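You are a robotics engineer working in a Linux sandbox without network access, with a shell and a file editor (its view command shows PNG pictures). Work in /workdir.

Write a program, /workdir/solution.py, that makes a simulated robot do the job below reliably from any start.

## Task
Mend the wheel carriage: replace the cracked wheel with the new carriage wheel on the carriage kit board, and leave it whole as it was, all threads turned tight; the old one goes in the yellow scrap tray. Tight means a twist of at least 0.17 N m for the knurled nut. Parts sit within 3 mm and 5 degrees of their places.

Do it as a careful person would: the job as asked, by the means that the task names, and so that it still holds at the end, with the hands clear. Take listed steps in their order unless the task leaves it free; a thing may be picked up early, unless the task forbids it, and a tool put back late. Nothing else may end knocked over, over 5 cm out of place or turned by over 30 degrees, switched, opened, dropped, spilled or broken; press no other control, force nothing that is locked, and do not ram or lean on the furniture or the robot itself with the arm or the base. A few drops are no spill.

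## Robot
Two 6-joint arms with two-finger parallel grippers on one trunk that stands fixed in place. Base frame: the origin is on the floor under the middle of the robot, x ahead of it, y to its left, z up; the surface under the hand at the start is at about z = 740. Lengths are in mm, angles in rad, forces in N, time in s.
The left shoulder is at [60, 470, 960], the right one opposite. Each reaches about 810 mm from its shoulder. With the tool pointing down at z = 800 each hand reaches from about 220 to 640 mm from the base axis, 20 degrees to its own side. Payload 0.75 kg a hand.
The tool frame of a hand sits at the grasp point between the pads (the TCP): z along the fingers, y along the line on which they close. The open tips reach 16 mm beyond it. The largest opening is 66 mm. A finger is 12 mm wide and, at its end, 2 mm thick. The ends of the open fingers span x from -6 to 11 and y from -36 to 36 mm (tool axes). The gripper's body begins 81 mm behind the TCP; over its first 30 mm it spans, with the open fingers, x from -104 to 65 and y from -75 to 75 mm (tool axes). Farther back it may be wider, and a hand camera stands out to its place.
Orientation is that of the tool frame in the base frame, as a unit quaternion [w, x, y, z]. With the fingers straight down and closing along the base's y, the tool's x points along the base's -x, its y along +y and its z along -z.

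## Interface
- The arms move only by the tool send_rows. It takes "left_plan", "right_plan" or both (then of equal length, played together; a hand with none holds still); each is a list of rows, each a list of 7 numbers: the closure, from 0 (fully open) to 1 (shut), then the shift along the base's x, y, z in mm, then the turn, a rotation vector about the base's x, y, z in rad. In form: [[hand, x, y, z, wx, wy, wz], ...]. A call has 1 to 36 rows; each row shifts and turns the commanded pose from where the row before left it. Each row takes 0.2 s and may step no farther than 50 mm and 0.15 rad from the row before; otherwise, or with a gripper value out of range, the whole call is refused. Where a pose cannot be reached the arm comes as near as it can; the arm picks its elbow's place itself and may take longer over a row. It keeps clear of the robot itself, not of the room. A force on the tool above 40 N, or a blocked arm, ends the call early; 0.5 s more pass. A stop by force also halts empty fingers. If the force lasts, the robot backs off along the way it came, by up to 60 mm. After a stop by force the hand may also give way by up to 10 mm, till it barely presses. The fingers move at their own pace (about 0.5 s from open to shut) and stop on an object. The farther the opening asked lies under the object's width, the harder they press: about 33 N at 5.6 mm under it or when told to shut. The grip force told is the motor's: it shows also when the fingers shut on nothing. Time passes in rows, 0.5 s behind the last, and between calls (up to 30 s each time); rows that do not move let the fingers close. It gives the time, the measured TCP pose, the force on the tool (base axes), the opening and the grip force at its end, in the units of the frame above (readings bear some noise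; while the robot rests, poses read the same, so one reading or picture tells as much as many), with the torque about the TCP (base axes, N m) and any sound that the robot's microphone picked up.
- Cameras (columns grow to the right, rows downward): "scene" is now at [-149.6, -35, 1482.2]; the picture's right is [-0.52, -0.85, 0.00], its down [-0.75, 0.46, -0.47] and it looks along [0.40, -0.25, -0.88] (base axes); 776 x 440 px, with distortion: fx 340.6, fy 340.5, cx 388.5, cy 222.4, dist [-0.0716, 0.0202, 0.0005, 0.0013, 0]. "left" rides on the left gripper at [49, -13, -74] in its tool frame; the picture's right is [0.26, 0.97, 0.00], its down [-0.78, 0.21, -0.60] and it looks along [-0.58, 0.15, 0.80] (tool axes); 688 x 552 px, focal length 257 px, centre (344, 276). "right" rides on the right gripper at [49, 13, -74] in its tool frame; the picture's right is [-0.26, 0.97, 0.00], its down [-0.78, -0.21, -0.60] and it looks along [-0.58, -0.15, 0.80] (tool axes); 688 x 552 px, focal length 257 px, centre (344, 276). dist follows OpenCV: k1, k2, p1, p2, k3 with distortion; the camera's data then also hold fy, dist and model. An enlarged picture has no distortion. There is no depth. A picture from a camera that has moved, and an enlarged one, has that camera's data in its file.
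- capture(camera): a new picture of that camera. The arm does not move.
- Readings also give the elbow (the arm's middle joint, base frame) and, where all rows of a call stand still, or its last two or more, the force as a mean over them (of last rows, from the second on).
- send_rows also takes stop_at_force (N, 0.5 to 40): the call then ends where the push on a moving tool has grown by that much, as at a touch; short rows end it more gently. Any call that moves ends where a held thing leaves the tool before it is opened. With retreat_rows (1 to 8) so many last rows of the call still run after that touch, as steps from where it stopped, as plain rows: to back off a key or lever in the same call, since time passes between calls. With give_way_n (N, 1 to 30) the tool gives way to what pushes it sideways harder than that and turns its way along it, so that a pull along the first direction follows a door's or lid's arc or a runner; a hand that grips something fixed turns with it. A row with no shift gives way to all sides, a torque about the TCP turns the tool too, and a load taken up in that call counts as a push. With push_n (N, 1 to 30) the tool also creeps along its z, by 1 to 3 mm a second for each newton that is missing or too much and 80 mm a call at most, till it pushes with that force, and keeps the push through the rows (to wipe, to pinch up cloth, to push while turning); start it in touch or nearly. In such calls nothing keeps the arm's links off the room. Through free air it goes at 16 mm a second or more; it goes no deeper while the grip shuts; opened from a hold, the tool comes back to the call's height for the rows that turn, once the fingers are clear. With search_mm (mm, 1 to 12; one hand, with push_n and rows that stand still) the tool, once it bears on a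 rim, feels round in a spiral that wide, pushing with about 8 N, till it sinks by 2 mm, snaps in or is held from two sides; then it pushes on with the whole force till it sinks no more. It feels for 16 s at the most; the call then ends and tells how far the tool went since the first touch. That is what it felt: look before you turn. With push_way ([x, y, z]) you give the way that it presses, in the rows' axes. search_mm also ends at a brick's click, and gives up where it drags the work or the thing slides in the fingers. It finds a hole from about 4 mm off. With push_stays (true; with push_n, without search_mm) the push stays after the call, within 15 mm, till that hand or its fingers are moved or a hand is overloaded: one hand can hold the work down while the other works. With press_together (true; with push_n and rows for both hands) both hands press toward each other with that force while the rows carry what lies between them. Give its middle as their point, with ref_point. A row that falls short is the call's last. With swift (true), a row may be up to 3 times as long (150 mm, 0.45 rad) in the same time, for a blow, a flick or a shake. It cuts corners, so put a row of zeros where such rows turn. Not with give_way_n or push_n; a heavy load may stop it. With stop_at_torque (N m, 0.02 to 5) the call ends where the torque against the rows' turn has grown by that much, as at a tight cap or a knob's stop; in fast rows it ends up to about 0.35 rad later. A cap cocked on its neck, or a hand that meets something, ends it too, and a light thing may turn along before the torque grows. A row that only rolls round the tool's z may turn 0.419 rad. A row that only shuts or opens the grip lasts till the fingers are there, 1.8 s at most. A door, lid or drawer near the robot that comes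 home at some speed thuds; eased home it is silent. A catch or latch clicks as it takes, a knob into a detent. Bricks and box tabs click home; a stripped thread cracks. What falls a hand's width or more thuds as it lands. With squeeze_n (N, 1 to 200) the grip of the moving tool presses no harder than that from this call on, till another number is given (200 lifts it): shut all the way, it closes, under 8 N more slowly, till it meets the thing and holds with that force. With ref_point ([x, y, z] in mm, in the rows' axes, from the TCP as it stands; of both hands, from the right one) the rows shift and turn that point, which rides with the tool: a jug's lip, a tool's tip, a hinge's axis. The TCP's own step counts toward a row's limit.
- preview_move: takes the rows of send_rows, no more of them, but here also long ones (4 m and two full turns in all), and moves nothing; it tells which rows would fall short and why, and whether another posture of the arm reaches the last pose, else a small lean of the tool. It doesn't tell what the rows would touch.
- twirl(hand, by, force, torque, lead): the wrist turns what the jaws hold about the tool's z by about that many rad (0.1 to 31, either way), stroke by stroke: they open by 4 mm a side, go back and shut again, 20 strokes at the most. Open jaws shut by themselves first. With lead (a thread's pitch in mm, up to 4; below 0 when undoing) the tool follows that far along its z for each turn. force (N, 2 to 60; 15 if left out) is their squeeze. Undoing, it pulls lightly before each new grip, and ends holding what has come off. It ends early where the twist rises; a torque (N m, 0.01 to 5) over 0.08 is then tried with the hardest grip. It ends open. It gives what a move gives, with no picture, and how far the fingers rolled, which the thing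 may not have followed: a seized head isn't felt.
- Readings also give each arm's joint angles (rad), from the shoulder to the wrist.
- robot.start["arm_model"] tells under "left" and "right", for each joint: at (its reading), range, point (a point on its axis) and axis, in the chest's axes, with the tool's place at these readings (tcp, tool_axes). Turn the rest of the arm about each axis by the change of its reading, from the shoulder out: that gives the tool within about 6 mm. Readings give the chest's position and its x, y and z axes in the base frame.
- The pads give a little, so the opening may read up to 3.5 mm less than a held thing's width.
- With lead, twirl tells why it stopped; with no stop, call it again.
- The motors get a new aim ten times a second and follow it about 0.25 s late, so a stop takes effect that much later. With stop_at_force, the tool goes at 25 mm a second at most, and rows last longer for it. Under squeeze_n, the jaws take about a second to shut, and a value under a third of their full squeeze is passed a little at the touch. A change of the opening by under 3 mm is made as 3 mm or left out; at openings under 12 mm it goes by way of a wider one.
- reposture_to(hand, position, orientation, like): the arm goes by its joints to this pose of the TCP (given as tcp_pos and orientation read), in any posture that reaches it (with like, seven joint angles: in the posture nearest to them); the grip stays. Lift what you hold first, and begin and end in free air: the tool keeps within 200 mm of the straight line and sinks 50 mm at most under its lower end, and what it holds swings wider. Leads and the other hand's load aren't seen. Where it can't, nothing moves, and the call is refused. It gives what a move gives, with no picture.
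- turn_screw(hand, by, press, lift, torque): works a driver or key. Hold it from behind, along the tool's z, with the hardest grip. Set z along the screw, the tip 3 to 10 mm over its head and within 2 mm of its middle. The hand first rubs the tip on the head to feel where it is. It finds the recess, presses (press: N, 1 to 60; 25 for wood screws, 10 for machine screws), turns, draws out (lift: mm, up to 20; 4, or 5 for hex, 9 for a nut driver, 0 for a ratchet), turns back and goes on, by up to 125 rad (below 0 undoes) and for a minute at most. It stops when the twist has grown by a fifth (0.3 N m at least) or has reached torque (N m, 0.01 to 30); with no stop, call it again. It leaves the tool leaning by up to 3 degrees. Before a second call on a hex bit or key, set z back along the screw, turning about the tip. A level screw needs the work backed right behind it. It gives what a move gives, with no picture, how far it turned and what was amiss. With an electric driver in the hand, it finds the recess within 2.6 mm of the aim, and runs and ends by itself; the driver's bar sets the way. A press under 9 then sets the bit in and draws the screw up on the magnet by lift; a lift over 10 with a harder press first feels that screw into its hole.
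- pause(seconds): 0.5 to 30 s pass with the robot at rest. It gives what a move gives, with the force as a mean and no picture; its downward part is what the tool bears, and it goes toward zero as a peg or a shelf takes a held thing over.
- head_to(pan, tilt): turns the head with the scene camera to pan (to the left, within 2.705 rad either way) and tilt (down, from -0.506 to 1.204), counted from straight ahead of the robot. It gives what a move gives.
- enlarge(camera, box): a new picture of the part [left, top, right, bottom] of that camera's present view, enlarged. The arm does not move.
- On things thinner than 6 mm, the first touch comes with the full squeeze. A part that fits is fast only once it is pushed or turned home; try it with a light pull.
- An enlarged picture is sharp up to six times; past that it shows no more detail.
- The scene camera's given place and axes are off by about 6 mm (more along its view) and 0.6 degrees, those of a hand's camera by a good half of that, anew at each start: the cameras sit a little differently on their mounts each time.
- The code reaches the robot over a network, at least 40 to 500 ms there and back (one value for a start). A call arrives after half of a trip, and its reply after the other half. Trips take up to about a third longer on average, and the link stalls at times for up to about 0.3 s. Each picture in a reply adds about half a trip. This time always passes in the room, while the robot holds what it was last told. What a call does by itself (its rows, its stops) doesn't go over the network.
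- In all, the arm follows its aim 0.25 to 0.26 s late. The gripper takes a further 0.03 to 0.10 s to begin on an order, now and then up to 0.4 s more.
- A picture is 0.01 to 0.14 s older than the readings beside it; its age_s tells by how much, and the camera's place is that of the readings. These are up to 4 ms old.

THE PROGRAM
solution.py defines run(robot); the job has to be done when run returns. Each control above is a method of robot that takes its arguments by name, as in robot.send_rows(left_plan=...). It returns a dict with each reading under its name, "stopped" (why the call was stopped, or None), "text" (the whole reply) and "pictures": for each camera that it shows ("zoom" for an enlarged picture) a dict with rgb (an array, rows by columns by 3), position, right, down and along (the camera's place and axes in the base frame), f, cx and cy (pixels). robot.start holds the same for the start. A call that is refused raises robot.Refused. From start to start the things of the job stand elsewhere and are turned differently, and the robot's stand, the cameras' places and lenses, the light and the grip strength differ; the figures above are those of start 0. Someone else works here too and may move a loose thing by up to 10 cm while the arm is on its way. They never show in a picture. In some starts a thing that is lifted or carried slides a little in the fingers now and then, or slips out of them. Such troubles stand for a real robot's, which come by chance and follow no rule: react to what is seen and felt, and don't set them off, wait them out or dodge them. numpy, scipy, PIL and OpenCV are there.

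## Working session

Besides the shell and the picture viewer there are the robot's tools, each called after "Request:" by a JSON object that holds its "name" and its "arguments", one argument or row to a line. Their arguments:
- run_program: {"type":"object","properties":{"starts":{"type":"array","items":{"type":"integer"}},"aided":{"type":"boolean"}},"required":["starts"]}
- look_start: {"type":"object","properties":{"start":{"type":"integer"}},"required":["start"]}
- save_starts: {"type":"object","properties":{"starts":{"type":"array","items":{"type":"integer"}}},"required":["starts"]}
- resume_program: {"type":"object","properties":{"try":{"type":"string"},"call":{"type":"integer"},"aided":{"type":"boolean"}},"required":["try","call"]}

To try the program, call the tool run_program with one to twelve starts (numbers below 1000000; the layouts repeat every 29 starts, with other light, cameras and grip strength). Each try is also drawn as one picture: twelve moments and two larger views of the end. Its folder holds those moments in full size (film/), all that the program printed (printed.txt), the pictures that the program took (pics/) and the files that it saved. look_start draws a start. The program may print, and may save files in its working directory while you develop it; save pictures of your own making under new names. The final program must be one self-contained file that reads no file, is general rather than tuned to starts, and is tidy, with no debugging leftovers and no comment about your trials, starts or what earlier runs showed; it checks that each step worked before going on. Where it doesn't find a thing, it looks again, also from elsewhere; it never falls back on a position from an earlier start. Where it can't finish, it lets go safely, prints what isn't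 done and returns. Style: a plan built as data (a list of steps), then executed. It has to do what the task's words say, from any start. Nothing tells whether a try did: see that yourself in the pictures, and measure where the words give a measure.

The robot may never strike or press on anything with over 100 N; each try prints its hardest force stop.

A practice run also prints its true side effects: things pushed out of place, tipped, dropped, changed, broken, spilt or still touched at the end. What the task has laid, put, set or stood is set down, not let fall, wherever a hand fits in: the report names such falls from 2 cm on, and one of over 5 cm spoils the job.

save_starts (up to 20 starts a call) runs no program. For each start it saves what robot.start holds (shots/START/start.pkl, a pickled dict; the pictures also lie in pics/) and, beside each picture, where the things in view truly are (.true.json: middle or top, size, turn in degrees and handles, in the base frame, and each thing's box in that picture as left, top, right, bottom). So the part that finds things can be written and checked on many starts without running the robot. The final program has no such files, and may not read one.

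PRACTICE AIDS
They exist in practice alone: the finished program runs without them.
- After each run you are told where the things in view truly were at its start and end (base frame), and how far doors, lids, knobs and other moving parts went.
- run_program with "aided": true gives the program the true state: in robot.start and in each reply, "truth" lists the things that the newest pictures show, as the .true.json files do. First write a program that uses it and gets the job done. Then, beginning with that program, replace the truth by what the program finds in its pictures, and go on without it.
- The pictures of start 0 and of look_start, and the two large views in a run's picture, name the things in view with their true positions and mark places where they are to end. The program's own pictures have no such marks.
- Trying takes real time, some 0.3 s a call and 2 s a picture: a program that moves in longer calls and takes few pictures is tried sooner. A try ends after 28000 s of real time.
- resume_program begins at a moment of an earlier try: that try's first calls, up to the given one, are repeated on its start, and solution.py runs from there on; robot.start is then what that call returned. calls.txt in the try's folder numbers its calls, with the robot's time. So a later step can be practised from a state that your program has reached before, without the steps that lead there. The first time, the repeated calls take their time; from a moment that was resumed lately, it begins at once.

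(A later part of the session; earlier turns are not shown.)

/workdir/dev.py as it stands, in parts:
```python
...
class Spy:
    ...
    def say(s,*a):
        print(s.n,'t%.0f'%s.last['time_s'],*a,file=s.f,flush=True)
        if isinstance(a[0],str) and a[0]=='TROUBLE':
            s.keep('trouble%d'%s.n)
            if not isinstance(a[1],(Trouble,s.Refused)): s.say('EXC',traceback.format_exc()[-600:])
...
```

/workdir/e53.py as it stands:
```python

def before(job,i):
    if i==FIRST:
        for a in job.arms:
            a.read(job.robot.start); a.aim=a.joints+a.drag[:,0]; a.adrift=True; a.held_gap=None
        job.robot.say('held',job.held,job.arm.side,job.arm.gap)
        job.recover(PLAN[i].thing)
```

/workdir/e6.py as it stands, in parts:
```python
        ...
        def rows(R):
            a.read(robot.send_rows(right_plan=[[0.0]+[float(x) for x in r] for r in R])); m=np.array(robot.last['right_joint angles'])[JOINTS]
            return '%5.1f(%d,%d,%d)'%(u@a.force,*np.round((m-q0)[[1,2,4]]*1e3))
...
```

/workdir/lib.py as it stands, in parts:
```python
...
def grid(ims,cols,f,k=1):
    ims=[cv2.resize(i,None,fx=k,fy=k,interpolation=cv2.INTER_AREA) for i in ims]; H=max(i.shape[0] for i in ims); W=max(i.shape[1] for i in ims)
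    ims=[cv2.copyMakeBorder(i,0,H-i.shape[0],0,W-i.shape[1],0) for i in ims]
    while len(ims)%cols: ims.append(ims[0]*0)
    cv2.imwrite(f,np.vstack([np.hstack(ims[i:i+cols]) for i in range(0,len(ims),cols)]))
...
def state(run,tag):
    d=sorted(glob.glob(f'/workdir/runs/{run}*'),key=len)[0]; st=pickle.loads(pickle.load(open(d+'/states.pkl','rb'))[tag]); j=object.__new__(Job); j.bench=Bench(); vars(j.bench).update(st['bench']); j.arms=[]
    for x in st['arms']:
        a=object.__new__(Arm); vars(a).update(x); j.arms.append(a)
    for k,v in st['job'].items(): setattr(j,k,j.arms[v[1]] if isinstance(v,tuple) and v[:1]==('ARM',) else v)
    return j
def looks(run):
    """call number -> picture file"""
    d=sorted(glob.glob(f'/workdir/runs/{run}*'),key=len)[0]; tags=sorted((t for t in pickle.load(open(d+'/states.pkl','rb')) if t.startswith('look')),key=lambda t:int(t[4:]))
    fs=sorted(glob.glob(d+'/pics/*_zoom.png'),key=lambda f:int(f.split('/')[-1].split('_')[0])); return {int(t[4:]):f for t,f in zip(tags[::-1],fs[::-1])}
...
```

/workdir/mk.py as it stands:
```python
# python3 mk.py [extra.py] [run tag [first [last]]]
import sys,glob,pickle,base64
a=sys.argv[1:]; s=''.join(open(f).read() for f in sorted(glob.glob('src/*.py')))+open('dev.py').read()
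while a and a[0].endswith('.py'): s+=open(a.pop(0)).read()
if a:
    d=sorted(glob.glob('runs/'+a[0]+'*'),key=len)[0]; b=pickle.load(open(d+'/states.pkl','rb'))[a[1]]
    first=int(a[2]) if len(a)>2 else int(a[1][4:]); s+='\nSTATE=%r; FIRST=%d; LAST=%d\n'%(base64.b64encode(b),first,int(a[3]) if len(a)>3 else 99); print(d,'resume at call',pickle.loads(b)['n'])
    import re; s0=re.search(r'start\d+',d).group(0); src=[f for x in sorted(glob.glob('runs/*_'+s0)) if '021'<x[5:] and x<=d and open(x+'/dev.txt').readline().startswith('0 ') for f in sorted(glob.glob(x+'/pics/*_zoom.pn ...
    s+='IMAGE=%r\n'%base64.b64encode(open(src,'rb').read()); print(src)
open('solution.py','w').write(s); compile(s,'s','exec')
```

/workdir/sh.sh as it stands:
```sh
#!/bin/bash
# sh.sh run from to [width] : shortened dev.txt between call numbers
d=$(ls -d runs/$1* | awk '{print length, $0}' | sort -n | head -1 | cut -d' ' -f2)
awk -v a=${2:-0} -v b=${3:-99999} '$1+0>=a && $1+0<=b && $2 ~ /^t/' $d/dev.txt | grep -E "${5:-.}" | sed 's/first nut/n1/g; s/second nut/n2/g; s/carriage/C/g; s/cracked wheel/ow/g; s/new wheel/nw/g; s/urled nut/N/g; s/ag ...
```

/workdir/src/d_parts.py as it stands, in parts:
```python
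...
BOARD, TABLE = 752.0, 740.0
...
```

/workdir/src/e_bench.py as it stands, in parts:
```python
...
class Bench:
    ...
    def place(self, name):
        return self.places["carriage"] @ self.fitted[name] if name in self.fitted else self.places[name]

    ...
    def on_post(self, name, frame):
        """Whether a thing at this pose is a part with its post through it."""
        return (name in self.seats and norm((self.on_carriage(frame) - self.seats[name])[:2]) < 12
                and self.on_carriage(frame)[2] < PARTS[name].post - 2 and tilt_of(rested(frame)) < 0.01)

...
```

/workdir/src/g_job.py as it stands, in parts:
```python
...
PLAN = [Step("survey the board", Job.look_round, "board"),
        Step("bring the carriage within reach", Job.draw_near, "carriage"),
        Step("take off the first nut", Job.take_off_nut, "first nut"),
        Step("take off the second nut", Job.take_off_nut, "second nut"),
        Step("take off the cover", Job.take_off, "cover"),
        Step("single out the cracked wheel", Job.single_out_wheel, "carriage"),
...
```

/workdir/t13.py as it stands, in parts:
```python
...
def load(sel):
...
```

```bash
cd /workdir && sed -i "s|if '021'<x\[5:\] and x<=d and open|if glob.glob(x+'/dev.txt') and x<=d and open|" mk.py && python3 mk.py e53.py 047_start120 look279 6 7
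```

```text
runs/047_start120 resume at call 278
runs/047_start120/pics/005_zoom.png
```

Request:
{"name": "resume_program", "arguments": {
  "try": "041_start120",
  "call": 230,
  "aided": true
}}

```text
start 120: the program ran to its end; ended at 575 s after 106 calls; force stops 0; side effects: none; picture: runs/048_start120/film.png
truly, at the start (base frame, mm): carriage plate middle [391.0, 8.0, 776.0], turned -97.0 degrees; carriage wheel middle [423.0, -231.0, 766.0], turned -87.0 degrees; carriage cover middle [391.0, 8.0, 789.0], turned -97.0 degrees; knurled nut middle [397.0, 56.0, 792.0], turned -97.0 degrees; knurled nut middle [385.0, -40.0, 792.0], turned -97.0 degrees; cracked wheel middle [372.0, 10.0, 772.0], turned -97.0 degrees; yellow scrap tray top [342.0, -153.0, 756.0], turned -90.0 degrees; scrap tray middle [342.0, -153.0, 765.0], turned -90.0 degrees; carriage kit board middle [454.0, -89.0, 752.0], turned -87.0 degrees; leaflet middle [767.0, -25.0, 873.0], turned -102.0 degrees
truly, at the end (base frame, mm): carriage plate middle [369.0, 53.0, 776.0], turned -100.0 degrees; carriage wheel middle [390.0, 70.0, 772.0], turned -100.0 degrees; carriage wheel middle [384.0, 31.0, 772.0], turned -100.0 degrees; carriage wheel middle [423.0, -231.0, 766.0], turned -87.0 degrees; carriage cover middle [484.0, 146.0, 762.0], turned -54.0 degrees; knurled nut middle [381.0, 207.0, 759.0], turned -140.0 degrees; knurled nut middle [461.0, 73.0, 759.0], turned -129.0 degrees; cracked wheel middle [337.0, -156.0, 761.0], turned -46.0 degrees; yellow scrap tray top [342.0, -153.0, 756.0], turned -90.0 degrees; scrap tray middle [342.0, -153.0, 765.0], turned -90.0 degrees; carriage kit board middle [454.0, -89.0, 752.0], turned -87.0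 degrees; leaflet middle [767.0, -25.0, 873.0], turned -102.0 degrees
```

```bash
cd /workdir; ./sh.sh 048 270 350 160 | grep -v "pick n[12w]\|spot\|pick cover" | head -24; python3 fin.py; cp -r src src_c; cp solution.py final_c.py
```

```text
278 === step 6 put the ow in the scrap tray
278 held ow left 10.4
280 see upended ow 0.66/19 [-1.61 0.61 -4.72] [0. -0.1 -0.7]
287 see upended ow 0.89/25 [0.17 -0.1 -0.3] [-0. 0. -0.2]
290 put upended ow [-0.91 0.22 1.26] [0.5 0.4 4.3]
293 see upended ow 0.96/52 [-0.35 -2.56 -0.6] [0.1 -0.1 0.3]
302 sight ow [334. 153. 751.] [('0.30/26', [334.0, 151.0, 752.0])]
302 sight upended ow [334. 153. 751.] [('0.90/36', [334.0, 152.0, 752.0]), ('0.90/36', [334.0, 152.0, 753.0])]
304 pick upended ow 0.77 [0.93 0.17 0.93 0.17 0.85 0.22 0.85 0.22 0.93 0.17 0.93 0.17] 38 [333.69 151.98 753.16] moved [0.05 -0.41 0.84] yaw 27.4
304 roll 0.0
307 see upended ow 0.82/84 [-0.42 1. -1.71] [0.1 -0.2 1.3]
310 see upended ow 0.78/97 [-0.13 -0.04 -0.34] [0.1 -0.2 -1.]
311 pinch upended ow 22.6 [-0.71 0. 24.31]
313 see upended ow 0.66/67 [0.1 0.12 0.02] [0.1 -0.2 -0.1]
313 facing 0.9997055080225932
317 see upended ow 0.81/83 [-0.19 -0.16 0.4] [-0. 0.1 -0.2]
319 put upended ow [1.26 -1.35 -0.31] [0.2 -1. 3.7]
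322 see upended ow 0.83/87 [-2.36 4.2 -0.67] [0.1 -0.3 0.7]
331 pick C 0.87 [1. 1. 1.] 280 [369.73 51.33 753.01] moved [5.56 -1.54 -0.31] yaw -100.1
331 pick ow 0.09 [0. 0.] 0 [314.55 152.96 751.25] moved [0. 0. 0.] yaw -152.1
333 pick ow 0.97 [0.44 0.41 0.38 0.94 0.95 0.94] 83 [313.89 151.91 749.09] moved [-0.66 -1.06 -2.16] yaw 0.3
333 pick ow 0.90 [0.31 0.3 0.33 0.95 0.97 0.94] 84 [314.11 151.79 747.73] moved [0.22 -0.12 -1.36] yaw -0.2
333 roll 0.0
336 see ow 0.85/110 [-0.85 1.22 2.34] [-0.1 -0.2 0.]
1507 lines; too long: []
```

```bash
cd /workdir && cat > e54.py <<'E'

def dropper(job,name,nth,frac):
    robot=job.robot; real=robot._r; st={'k':0}
    class Wrap:
        def __getattr__(s,a): return getattr(real,a)
        def send_rows(s,**k):
            key=[a for a in k if a.endswith('_plan')][0]; rows=k[key]
            if job.held==name and st['k']<nth and len(rows)>3 and rows[0][0]>0.99 and job.place(name)[2,3]>BOARD+8 and not job.bench.on_post(name,job.place(name)):
                st['k']+=1
                if st['k']==nth:
                    cut=max(1,int((len(rows)-3)*frac))
                    real.send_rows(**{key:rows[:cut]}); robot.n+=1
                    real.send_rows(**{key:[[0.5,0,0,0,0,0,0]]*2+[[1,0,0,0,0,0,0]]}); robot.n+=1; robot.say('DROPPED',name)
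                    return real.send_rows(**{key:rows[cut:]})
            return real.send_rows(**k)
    robot._r=Wrap()
def before(job,i):
    r=job.robot
    if 'real0' not in vars(r):
        r.real0=r._r; r.rng=np.random.default_rng(int(abs(r.start['left_tcp_pos'][0])*10)+SEED); r.todo=set(r.rng.choice([2,3,4,6,7,8,9,11],3,replace=False))
    r._r=r.real0
    if i in r.todo: dropper(job,PLAN[i].thing,int(r.rng.integers(1,3)),r.rng.uniform(0.1,1))
SEED=0
E
python3 mk.py e54.py && echo built
```

```text
built
```

Request:
{"name": "run_program", "arguments": {
  "starts": [5,6,8,9,11,13,15,18],
  "aided": true
}}

```text
start 5: the program ran to its end; ended at 1657 s after 718 calls; force stops 0; side effects: vc worn on the floor; vc worn was dropped, not set down; picture: runs/049_start5/film.png
truly, at the start (base frame, mm): carriage plate middle [465.0, 54.0, 776.0], turned -105.0 degrees; carriage wheel middle [413.0, -188.0, 766.0], turned -90.0 degrees; carriage cover middle [465.0, 54.0, 789.0], turned -105.0 degrees; knurled nut middle [477.0, 101.0, 792.0], turned -105.0 degrees; knurled nut middle [452.0, 8.0, 792.0], turned -105.0 degrees; cracked wheel middle [446.0, 59.0, 772.0], turned -105.0 degrees; yellow scrap tray top [538.0, -92.0, 756.0], turned 48.0 degrees; carriage kit board middle [454.0, -48.0, 752.0], turned -90.0 degrees; scrap tray middle [538.0, -92.0, 765.0], turned 48.0 degrees; leaflet middle [738.0, -108.0, 873.0], turned -90.0 degrees
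truly, at the end (base frame, mm): carriage plate middle [423.0, 82.0, 776.0], turned -84.0 degrees; carriage wheel middle [438.0, 104.0, 772.0], turned -84.0 degrees; carriage wheel middle [443.0, 65.0, 772.0], turned -84.0 degrees; carriage wheel middle [413.0, -188.0, 766.0], turned -90.0 degrees; carriage cover middle [534.0, 201.0, 762.0], turned -61.0 degrees; knurled nut middle [456.0, 205.0, 759.0], turned -145.0 degrees; knurled nut middle [508.0, 124.0, 759.0], turned -147.0 degrees; cracked wheel middle [666.0, -344.0, 12.0], turned -81.0 degrees; yellow scrap tray top [538.0, -93.0, 756.0], turned 48.0 degrees
Trying to put the cracked wheel in the scrap tray: what the fingers held has slipped
Trying to put the cracked wheel in the scrap tray: the cracked wheel is not where it was
Trying to put the cracked wheel in the scrap tray: the cracked wheel is not where it was
Trying to put the cracked wheel in the scrap tray: the cracked wheel is not where it was
Trying to put the cracked wheel in the scrap tray: the cracked wheel is not where it was
Trying to put the cracked wheel in the scrap tray: the cracked wheel is not where it was

start 6: the program ran to its end; ended at 1248 s after 775 calls; force stops 0; side effects: none; picture: runs/049_start6/film.png
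truly, at the start (base frame, mm): carriage plate middle [463.0, 82.0, 776.0], turned -116.0 degrees; carriage wheel middle [369.0, -190.0, 766.0], turned -90.0 degrees; carriage cover middle [463.0, 82.0, 789.0], turned -116.0 degrees; knurled nut middle [484.0, 125.0, 792.0], turned -116.0 degrees; knurled nut middle [442.0, 39.0, 792.0], turned -116.0 degrees; cracked wheel middle [446.0, 90.0, 772.0], turned -116.0 degrees; yellow scrap tray top [454.0, -213.0, 756.0], turned -98.0 degrees; carriage kit board middle [409.0, -50.0, 752.0], turned -90.0 degrees; scrap tray middle [454.0, -213.0, 765.0], turned -98.0 degrees; leaflet middle [676.0, -145.0, 873.0], turned -89.0 degrees
truly, at the end (base frame, mm): carriage plate middle [464.0, 83.0, 776.0], turned -116.0 degrees; carriage wheel middle [446.0, 91.0, 772.0], turned -119.0 degrees; carriage cover middle [463.0, 83.0, 789.0], turned -115.0 degrees; knurled nut middle [485.0, 126.0, 792.0], turned 144.0 degrees; knurled nut middle [443.0, 40.0, 792.0], turned -45.0 degrees; cracked wheel middle [451.0, -216.0, 761.0], turned -152.0 degrees; yellow scrap tray top [454.0, -213.0, 756.0], turned -98.0 degrees; scrap tray middle [454.0, -213.0, 765.0], turned -98.0 degrees
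Trying to take off the first nut: what the fingers held has slipped
Trying to fit the new wheel: what the fingers held has slipped
Trying to put the second nut back: what the fingers held has slipped

start 8: the program ran to its end; ended at 1110 s after 599 calls; force stops 0; side effects: none; picture: runs/049_start8/film.png
truly, at the start (base frame, mm): carriage plate middle [373.0, -61.0, 776.0], turned -46.0 degrees; carriage wheel middle [372.0, -34.0, 772.0], turned -46.0 degrees; carriage wheel middle [374.0, -160.0, 766.0], turned -86.0 degrees; carriage cover middle [373.0, -61.0, 789.0], turned -46.0 degrees; knurled nut middle [339.0, -27.0, 792.0], turned -46.0 degrees; knurled nut middle [406.0, -96.0, 792.0], turned -46.0 degrees; cracked wheel middle [359.0, -74.0, 772.0], turned -46.0 degrees; yellow scrap tray top [353.0, -248.0, 756.0], turned -14.0 degrees; scrap tray middle [353.0, -248.0, 765.0], turned -14.0 degrees; carriage kit board middle [405.0, -17.0, 752.0], turned -86.0 degrees; leaflet middle [723.0, -77.0, 873.0], turned -95.0 degrees
truly, at the end (base frame, mm): carriage plate middle [364.0, -64.0, 776.0], turned -51.0 degrees; carriage wheel middle [366.0, -37.0, 772.0], turned -51.0 degrees; carriage wheel middle [350.0, -76.0, 772.0], turned -122.0 degrees; carriage cover middle [364.0, -64.0, 789.0], turned -51.0 degrees; knurled nut middle [334.0, -27.0, 792.0], turned 38.0 degrees; knurled nut middle [395.0, -101.0, 792.0], turned 41.0 degrees; cracked wheel middle [348.0, -252.0, 761.0], turned -63.0 degrees; yellow scrap tray top [353.0, -248.0, 756.0], turned -14.0 degrees; scrap tray middle [353.0, -248.0, 765.0], turned -14.0 degrees
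Trying to take off the cover: what the fingers held has slipped
Trying to put the cover back: what the fingers held has slipped
Trying to put the second nut back: what the fingers held has slipped

start 9: the program ran to its end; ended at 502 s after 285 calls; force stops 0; side effects: none; picture: runs/049_start9/film.png
truly, at the start (base frame, mm): carriage plate middle [442.0, 41.0, 776.0], turned -97.0 degrees; carriage wheel middle [347.0, -220.0, 766.0], turned -91.0 degrees; carriage cover middle [442.0, 41.0, 789.0], turned -97.0 degrees; knurled nut middle [448.0, 88.0, 792.0], turned -97.0 degrees; knurled nut middle [437.0, -7.0, 792.0], turned -97.0 degrees; cracked wheel middle [424.0, 43.0, 772.0], turned -97.0 degrees; yellow scrap tray top [428.0, -216.0, 756.0], turned -122.0 degrees; carriage kit board middle [390.0, -81.0, 752.0], turned -91.0 degrees; scrap tray middle [428.0, -216.0, 765.0], turned -122.0 degrees; leaflet middle [694.0, 32.0, 873.0], turned -84.0 degrees
truly, at the end (base frame, mm): carriage plate middle [400.0, 79.0, 776.0], turned -101.0 degrees; carriage wheel middle [422.0, 96.0, 773.0], turned -100.0 degrees; carriage wheel middle [414.0, 56.0, 772.0], turned -101.0 degrees; carriage wheel middle [347.0, -220.0, 766.0], turned -91.0 degrees; carriage cover middle [456.0, 92.0, 775.0], turned -95.0 degrees; knurled nut middle [416.0, 188.0, 759.0], turned 21.0 degrees; knurled nut middle [327.0, 115.0, 759.0], turned -143.0 degrees; cracked wheel middle [382.0, 82.0, 772.0], turned -101.0 degrees; yellow scrap tray top [428.0, -216.0, 756.0], turned -122.0 degrees; scrap tray middle [428.0, -216.0, 765.0], turned -122.0 degrees; carriage kit board middle [390.0, -81.0, 752.0], turned -91.0 degrees
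Trying to take off the first nut: what the fingers held has slipped
Trying to take off the cover: what the fingers held has slipped
Trying to take off the cover: the left arm does not reach [474.  88. 825.]
Trying to take off the cover: the left arm does not reach [475.  88. 825.]
Trying to take off the cover: the left arm does not reach [474.  88. 825.]
Trying to take off the cover: the left arm does not reach [475.  88. 825.]
Trying to take off the cover: the left arm does not reach [475.  87. 825.]

start 11: the program ran to its end; ended at 1298 s after 702 calls; force stops 0; side effects: none; picture: runs/049_start11/film.png
truly, at the start (base frame, mm): carriage plate middle [391.0, 81.0, 776.0], turned -46.0 degrees; carriage wheel middle [390.0, 108.0, 772.0], turned -46.0 degrees; carriage wheel middle [418.0, 79.0, 772.0], turned -46.0 degrees; carriage wheel middle [365.0, -175.0, 766.0], turned -91.0 degrees; carriage cover middle [391.0, 81.0, 789.0], turned -46.0 degrees; knurled nut middle [358.0, 115.0, 792.0], turned -46.0 degrees; knurled nut middle [425.0, 47.0, 792.0], turned -46.0 degrees; cracked wheel middle [378.0, 67.0, 772.0], turned -46.0 degrees; yellow scrap tray top [414.0, -92.0, 756.0], turned 64.0 degrees; scrap tray middle [414.0, -92.0, 765.0], turned 64.0 degrees; carriage kit board middle [408.0, -35.0, 752.0], turned -91.0 degrees; leaflet middle [704.0, -132.0, 873.0], turned -84.0 degrees
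truly, at the end (base frame, mm): carriage plate middle [384.0, 83.0, 776.0], turned -46.0 degrees; carriage wheel middle [383.0, 109.0, 772.0], turned -46.0 degrees; carriage wheel middle [411.0, 81.0, 772.0], turned -46.0 degrees; carriage wheel middle [371.0, 70.0, 772.0], turned -34.0 degrees; carriage cover middle [385.0, 83.0, 789.0], turned -46.0 degrees; knurled nut middle [351.0, 117.0, 792.0], turned 47.0 degrees; knurled nut middle [417.0, 48.0, 792.0], turned 59.0 degrees; cracked wheel middle [410.0, -95.0, 761.0], turned -63.0 degrees; yellow scrap tray top [414.0, -93.0, 756.0], turned 64.0 degrees; scrap tray middle [414.0, -93.0, 765.0], turned 64.0 degrees
Trying to take off the second nut: what the fingers held has slipped
Trying to fit the new wheel: what the fingers held has slipped
Trying to fit the new wheel: the new wheel is not where it should be
Trying to put the first nut back: what the fingers held has slipped

start 13: the program ran to its end; ended at 2213 s after 921 calls; force stops 0; side effects: none; picture: runs/049_start13/film.png
truly, at the start (base frame, mm): carriage plate middle [473.0, 60.0, 776.0], turned -48.0 degrees; carriage wheel middle [473.0, 87.0, 772.0], turned -48.0 degrees; carriage wheel middle [500.0, 57.0, 772.0], turned -48.0 degrees; carriage wheel middle [383.0, -189.0, 766.0], turned -94.0 degrees; carriage cover middle [473.0, 60.0, 789.0], turned -48.0 degrees; knurled nut middle [441.0, 95.0, 792.0], turned -48.0 degrees; knurled nut middle [505.0, 24.0, 792.0], turned -48.0 degrees; cracked wheel middle [459.0, 47.0, 772.0], turned -48.0 degrees; yellow scrap tray top [327.0, -69.0, 756.0], turned 147.0 degrees; scrap tray middle [327.0, -69.0, 765.0], turned 147.0 degrees; carriage kit board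 middle [433.0, -52.0, 752.0], turned -94.0 degrees
truly, at the end (base frame, mm): carriage plate middle [415.0, 112.0, 776.0], turned -46.0 degrees; carriage wheel middle [414.0, 139.0, 772.0], turned -46.0 degrees; carriage wheel middle [441.0, 110.0, 772.0], turned -46.0 degrees; carriage wheel middle [350.0, -23.0, 764.0], turned -34.0 degrees; carriage cover middle [388.0, 22.0, 762.0], turned -46.0 degrees; knurled nut middle [457.0, 244.0, 759.0], turned -5.0 degrees; knurled nut middle [480.0, 164.0, 759.0], turned -88.0 degrees; cracked wheel middle [325.0, -62.0, 761.0], turned -62.0 degrees; yellow scrap tray top [328.0, -69.0, 756.0], turned 147.0 degrees; scrap tray middle [328.0, -69.0, 765.0], turned 147.0 degrees
Trying to take off the first nut: what the fingers held has slipped
Trying to take off the first nut: the first nut is not where it should be
Trying to take off the cover: what the fingers held has slipped
Trying to fit the new wheel: what the fingers held has slipped
Trying to fit the new wheel: the upended new wheel is not where it should be
Trying to fit the new wheel: the upended new wheel is not where it should be
Trying to fit the new wheel: the new wheel is not where it was
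Trying to fit the new wheel: the upended new wheel is not where it should be
Trying to fit the new wheel: the fingers did not close on the upended new wheel

start 15: the program ran to its end; ended at 1231 s after 711 calls; force stops 0; side effects: none; picture: runs/049_start15/film.png
truly, at the start (base frame, mm): carriage plate middle [416.0, 91.0, 776.0], turned -116.0 degrees; carriage wheel middle [367.0, -141.0, 766.0], turned -85.0 degrees; carriage cover middle [416.0, 91.0, 789.0], turned -116.0 degrees; knurled nut middle [437.0, 134.0, 792.0], turned -116.0 degrees; knurled nut middle [395.0, 48.0, 792.0], turned -116.0 degrees; cracked wheel middle [399.0, 99.0, 772.0], turned -116.0 degrees; yellow scrap tray top [446.0, -82.0, 756.0], turned -49.0 degrees; scrap tray middle [446.0, -82.0, 765.0], turned -49.0 degrees; carriage kit board middle [395.0, 2.0, 752.0], turned -85.0 degrees
truly, at the end (base frame, mm): carriage plate middle [410.0, 96.0, 776.0], turned -122.0 degrees; carriage wheel middle [395.0, 105.0, 772.0], turned -36.0 degrees; carriage cover middle [410.0, 95.0, 789.0], turned -122.0 degrees; knurled nut middle [436.0, 136.0, 792.0], turned 163.0 degrees; knurled nut middle [385.0, 55.0, 792.0], turned -34.0 degrees; cracked wheel middle [443.0, -85.0, 761.0], turned 145.0 degrees; yellow scrap tray top [446.0, -82.0, 756.0], turned -49.0 degrees; scrap tray middle [446.0, -82.0, 765.0], turned -49.0 degrees
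Trying to take off the first nut: what the fingers held has slipped
Trying to put the cracked wheel in the scrap tray: what the fingers held has slipped
Trying to put the cracked wheel in the scrap tray: the cracked wheel is not where it should be
Trying to put the first nut back: what the fingers held has slipped

start 18: the program ran to its end; ended at 525 s after 280 calls; force stops 0; side effects: none; picture: runs/049_start18/film.png
truly, at the start (base frame, mm): carriage plate middle [463.0, 75.0, 776.0], turned -110.0 degrees; carriage wheel middle [402.0, -209.0, 766.0], turned -86.0 degrees; carriage cover middle [463.0, 75.0, 789.0], turned -110.0 degrees; knurled nut middle [479.0, 120.0, 792.0], turned -110.0 degrees; knurled nut middle [447.0, 30.0, 792.0], turned -110.0 degrees; cracked wheel middle [445.0, 81.0, 772.0], turned -110.0 degrees; yellow scrap tray top [344.0, -46.0, 756.0], turned -90.0 degrees; scrap tray middle [344.0, -46.0, 765.0], turned -90.0 degrees; carriage kit board middle [433.0, -66.0, 752.0], turned -86.0 degrees
truly, at the end (base frame, mm): carriage plate middle [440.0, 91.0, 776.0], turned -112.0 degrees; carriage wheel middle [449.0, 66.0, 772.0], turned -112.0 degrees; carriage wheel middle [338.0, 6.0, 764.0], turned 0.0 degrees; carriage cover middle [365.0, 191.0, 762.0], turned -157.0 degrees; knurled nut middle [465.0, 205.0, 759.0], turned -151.0 degrees; knurled nut middle [374.0, 132.0, 759.0], turned -159.0 degrees; cracked wheel middle [343.0, -37.0, 761.0], turned -126.0 degrees; yellow scrap tray top [344.0, -46.0, 756.0], turned -90.0 degrees; scrap tray middle [344.0, -46.0, 765.0], turned -90.0 degrees; carriage kit board middle [433.0, -67.0, 752.0], turned -86.0 degrees; leaflet middle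 [750.0, 15.0, 873.0], turned -101.0 degrees
Trying to take off the cover: what the fingers held has slipped
Trying to fit the new wheel: what the fingers held has slipped
Trying to fit the new wheel: the right arm does not reach [330.  47. 874.]
Trying to fit the new wheel: the right arm does not reach [330.  47. 874.]
Trying to fit the new wheel: the right arm does not reach [330.  47. 874.]
Trying to fit the new wheel: the right arm does not reach [330.  47. 874.]
Trying to fit the new wheel: the right arm does not reach [330.  47. 874.]
```

```bash
cd /workdir
for s in 18 9 5; do n=$(grep DROPPED runs/049_start$s/dev.txt | tail -1 | cut -d' ' -f1); echo "== $s"; ./sh.sh 049_start$s $((n-8)) $((n+24)) 150 | grep -v "pick n[12w]\|spot\|TXT" | head -16; done; n=$(grep DROPPED runs/049_start13/dev.txt | tail -1 | cut -d' ' -f1); echo == 13;  ./sh.sh 049_start13 $n 999 150 "upended nw 0|pick upended|TROUBLE|pinch|roll|sight upended.*'0.[6-9]" | head -30
```

```text
== 18
267 see nw 0.66/82 [-0.64 0.23 0.] [0.1 -0.1 -1.3]
268 pinch nw 22.8 [-0.07 0. 17.58]
270 see nw 0.74/73 [-0.38 0.49 0.73] [0.8 0.2 0.2]
272 DROPPED nw
273 TROUBLE what the fingers held has slipped
275 TROUBLE the right arm does not reach [330. 47. 874.]
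276 TROUBLE the right arm does not reach [330. 47. 874.]
277 TROUBLE the right arm does not reach [330. 47. 874.]
278 TROUBLE the right arm does not reach [330. 47. 874.]
279 TROUBLE the right arm does not reach [330. 47. 874.]
280 GAVE UP
== 9
202 see C 0.99/316 [0.09 0.43 0.72] [0.3 -0.6 0.2] local [0. 0. 27.]
204 see C 0.98/302 [-0.78 0.14 -0.3] [0.2 -0.4 0.2] local [0. 0. 27.]
205 pinch cover 13.3 [-0.59 0. 25.38]
207 see cover 1.00/222 [0.2 0.04 -0.23] [-0.2 -0.5 -0.1]
210 DROPPED cover
211 TROUBLE what the fingers held has slipped
221 sight cover [490. 107. 752.] [('1.00/249', [451.0, 91.0, 766.0]), ('1.00/249', [451.0, 91.0, 766.0])]
223 pick C 0.48 [0.89 0.12 0.52 0.08 0.53 0.12 0.89 0.06 0.53 0.13 0.89 0.05] 321 [400.9 75.56 752.69] moved [1.63 -1.08 0.18] yaw -101.6
223 pick cover 0.36 [1. 0.09 0.88 0.05 0.16 0.07 0.16 0.08 0.16 0.07 0.16 0.07 0.16 0.1 0.17 0.04] 161 [451.34 88.15 766.98] moved [0.53 -2.98 1.29] y
225 pick cover 0.36 [1. 0.07 0.89 0.04 0.13 0.06 0.2 0.08 0.39 0.06 0.2 0.08 0.14 0.01 0.13 0.05] 217 [450.5 90.38 766.03] moved [-0.31 -0.75 0.34] ya
225 pick cover 0.36 [1. 0.08 0.89 0.04 0.39 0.01 0.4 0.04 0.38 0.02 0.42 0.04 0.37 0.01 0.38 0.04] 217 [450.49 90.37 766.06] moved [-0.01 -0. 0.03] ya
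227 pick cover 0.38 [1. 0.07 0.89 0.03 0.12 0.02 0.13 0.03 0.11 0.02 0.12 0.04 0.13 0.04 0.13 0.06] 212 [450.45 90.13 765.97] moved [-0.05 -0.25 -0.06
227 pick cover 0.36 [1. 0.07 0.89 0.03 0.12 0.02 0.16 0.04 0.13 0.01 0.12 0.05 0.12 0.03 0.14 0.06] 211 [450.45 90.13 765.97] moved [-0. 0. 0.] yaw -9
227 roll 0.0
227 TROUBLE the left arm does not reach [474. 88. 825.]
== 5
220 see C 0.92/320 [-0.09 0.27 -0.09] [0.1 -0.8 0.1] local [0. -19. 15.]
222 pinch ow 22.4 [-0.25 0. 18.24]
224 see ow 0.86/96 [0.18 0.17 0.09] [-0.1 -0.4 -0.]
227 DROPPED ow
228 TROUBLE what the fingers held has slipped
238 sight ow [377. 73. 752.] []
238 sight upended ow [377. 73. 752.] []
240 sight ow [377. 73. 752.] []
240 sight upended ow [377. 73. 752.] []
242 sight ow [377. 73. 752.] [('0.26/24', [392.0, 38.0, 785.0])]
242 sight upended ow [377. 73. 752.] []
244 sight ow [388. -19. 752.] []
244 sight upended ow [388. -19. 752.] []
246 sight ow [388. -19. 752.] []
246 sight upended ow [388. -19. 752.] []
248 sight ow [388. -19. 752.] [('0.36/24', [402.0, 32.0, 740.0])]
== 13
333 TROUBLE what the fingers held has slipped
457 sight upended nw [548. -295. 752.] [('0.80/35', [540.0, -302.0, 752.0])]
459 sight upended nw [548. -295. 752.] [('0.59/24', [541.0, -302.0, 752.0]), ('0.76/31', [542.0, -302.0, 752.0])]
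461 sight upended nw [548. -295. 752.] [('0.63/27', [542.0, -297.0, 751.0]), ('0.63/27', [543.0, -297.0, 752.0])]
469 pick upended nw 0.35 [0.62 0.38 0.62 0.38 0. 0. 0. 0. 0. 0. 0. 0. 0. 0. 0. 0. 0.62 0.38 0.62 0.38 0. 0. 0. 0. 0. 0. 0. 0. 0. 0. 0. 0.] 26 [540.24 
469 roll 0.0
476 TROUBLE the upended nw is not where it should be
489 sight upended nw [542. -306. 745.] [('0.64/27', [541.0, -298.0, 751.0])]
495 sight upended nw [542. -306. 745.] [('0.74/32', [541.0, -298.0, 751.0])]
499 sight upended nw [542. -306. 745.] [('0.59/24', [542.0, -305.0, 745.0]), ('0.73/30', [541.0, -305.0, 745.0])]
509 sight upended nw [611. -223. 752.] [('0.74/26', [541.0, -308.0, 745.0])]
639 pick upended nw 0.34 [0.82 0.34 0.82 0.34 0.16 0.14 0.16 0.14 0.24 0. 0.24 0. 0.21 0. 0.21 0.] 34 [541.02 -299.39 750.71] moved [0.46 -1.54 -0.52]
639 roll 0.0
644 TROUBLE the upended nw is not where it should be
733 TROUBLE the nw is not where it was
745 sight upended nw [539. -300. 749.] [('0.61/25', [541.0, -298.0, 749.0]), ('0.64/27', [540.0, -302.0, 749.0])]
747 sight upended nw [539. -300. 749.] [('0.78/31', [543.0, -299.0, 750.0])]
749 sight upended nw [539. -300. 749.] [('0.57/24', [542.0, -300.0, 749.0]), ('0.73/30', [542.0, -297.0, 749.0])]
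751 sight upended nw [539. -300. 749.] [('0.58/25', [539.0, -327.0, 751.0]), ('0.76/32', [541.0, -302.0, 749.0])]
753 sight upended nw [539. -300. 749.] [('0.62/25', [542.0, -299.0, 749.0]), ('0.78/31', [542.0, -300.0, 750.0])]
755 sight upended nw [539. -300. 749.] [('0.68/28', [542.0, -298.0, 749.0]), ('0.71/29', [542.0, -298.0, 749.0])]
757 sight upended nw [545. -400. 752.] [('0.78/39', [541.0, -300.0, 750.0]), ('0.80/37', [537.0, -358.0, 753.0])]
759 pick upended nw 0.34 [0.72 0.43 0.72 0.43 0. 0. 0. 0. 0. 0. 0. 0. 0. 0. 0. 0.] 28 [537.55 -361.04 752.45] moved [0.33 -2.7 -0.54] yaw -2.8
759 roll 0.0
762 TROUBLE the upended nw is not where it should be
775 sight upended nw [538. -361. 752.] [('0.64/27', [538.0, -330.0, 752.0]), ('0.74/32', [540.0, -310.0, 751.0])]
777 sight upended nw [538. -361. 752.] [('0.61/25', [537.0, -364.0, 752.0])]
779 sight upended nw [538. -361. 752.] [('0.63/26', [538.0, -359.0, 753.0]), ('0.68/28', [538.0, -359.0, 753.0])]
781 sight upended nw [538. -361. 752.] [('0.39/26', [542.0, -310.0, 752.0]), ('0.74/32', [540.0, -310.0, 751.0])]
785 sight upended nw [538. -361. 752.] [('0.71/30', [538.0, -359.0, 753.0])]
```

```bash
cd /workdir && python3 - <<'E'
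from lib import *
ims=[]
for run,ns in (('049_start13',(339,469,472,476,639,644,759,762)),('049_start9',(221,223,227))):
    L=looks(run)
    for n in ns:
        n=min(L,key=lambda k:abs(k-n)); im=cv2.imread(L[n]); cv2.putText(im,'%s %d'%(run[9:],n),(10,40),0,1.3,(0,255,255),3); ims.append(im)
grid(ims,4,'v/a.png',0.5)
for s,a in ((5,222),(13,326)):
  for e in pickle.load(open('runs/049_start%d/log.pkl'%s,'rb')):
    if a<=e['n']<=a+8 and e['call']=='send_rows':
        k=[k for k in e['args'] if k.endswith('plan')][0]; R=np.array(e['args'][k]); print(s,e['n'],len(R),R[:,1:4].sum(0).round(),e[k[:-4]+'tcp_pos'])
j=state('049_start9','look227'); print(j.bench.places['cover'])
E
./sh.sh 049_start13 469 477 150
```

```text
5 222 1 [0. 0. 0.] [404.3, 85.0, 786.8]
5 223 12 [-1.  1. 25.] [404.7, 84.2, 813.7]
5 225 5 [ 0. -1. 16.] [406.3, 83.0, 830.0]
5 228 8 [-55. -54.  -1.] [349.7, 29.4, 828.0]
5 229 1 [0. 0. 0.] [350.8, 29.0, 827.8]
5 230 7 [-1.  1. 52.] [350.8, 28.3, 879.8]
13 327 5 [-0. -1.  2.] [382.1, -188.2, 780.1]
13 328 1 [0. 0. 0.] [381.8, -188.4, 780.1]
13 329 15 [-2. -1. 31.] [381.5, -188.6, 811.4]
13 333 17 [-68. 258.   5.] [314.5, 68.9, 809.0]
13 334 1 [0. 0. 0.] [315.1, 68.5, 808.2]
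[[ -0.11   0.84   0.53 450.5 ]
 [ -0.99  -0.1   -0.05  90.38]
 [  0.01  -0.53   0.85 766.03]
 [  0.     0.     0.     1.  ]]
469 pick upended nw 0.35 [0.62 0.38 0.62 0.38 0. 0. 0. 0. 0. 0. 0. 0. 0. 0. 0. 0. 0.62 0.38 0.62 0.38 0. 0. 0. 0. 0. 0. 0. 0. 0. 0. 0. 0.] 26 [540.24 
469 pick n1 0.01 [0. 0.] 0 [457.1 241.54 753.27] moved [0. 0. 0.] yaw -1.9
469 pick n2 0.01 [0. 0.] 0 [478.77 158.94 752.43] moved [0. 0. 0.] yaw 124.3
469 pick cover 0.05 [0. 0. 0. 0. 0. 0. 0. 0.] 0 [384.32 16. 751.84] moved [0. 0. 0.] yaw -45.9
469 roll 0.0
472 see upended nw 0.39/36 [1.4 -3.4 -6.26] [-0. -0.7 -3.1]
476 see FAILED upended nw 0.33/39 [2.85 0.53 -0.76] [-0. -0.1 6.1]
476 TROUBLE the upended nw is not where it should be
```

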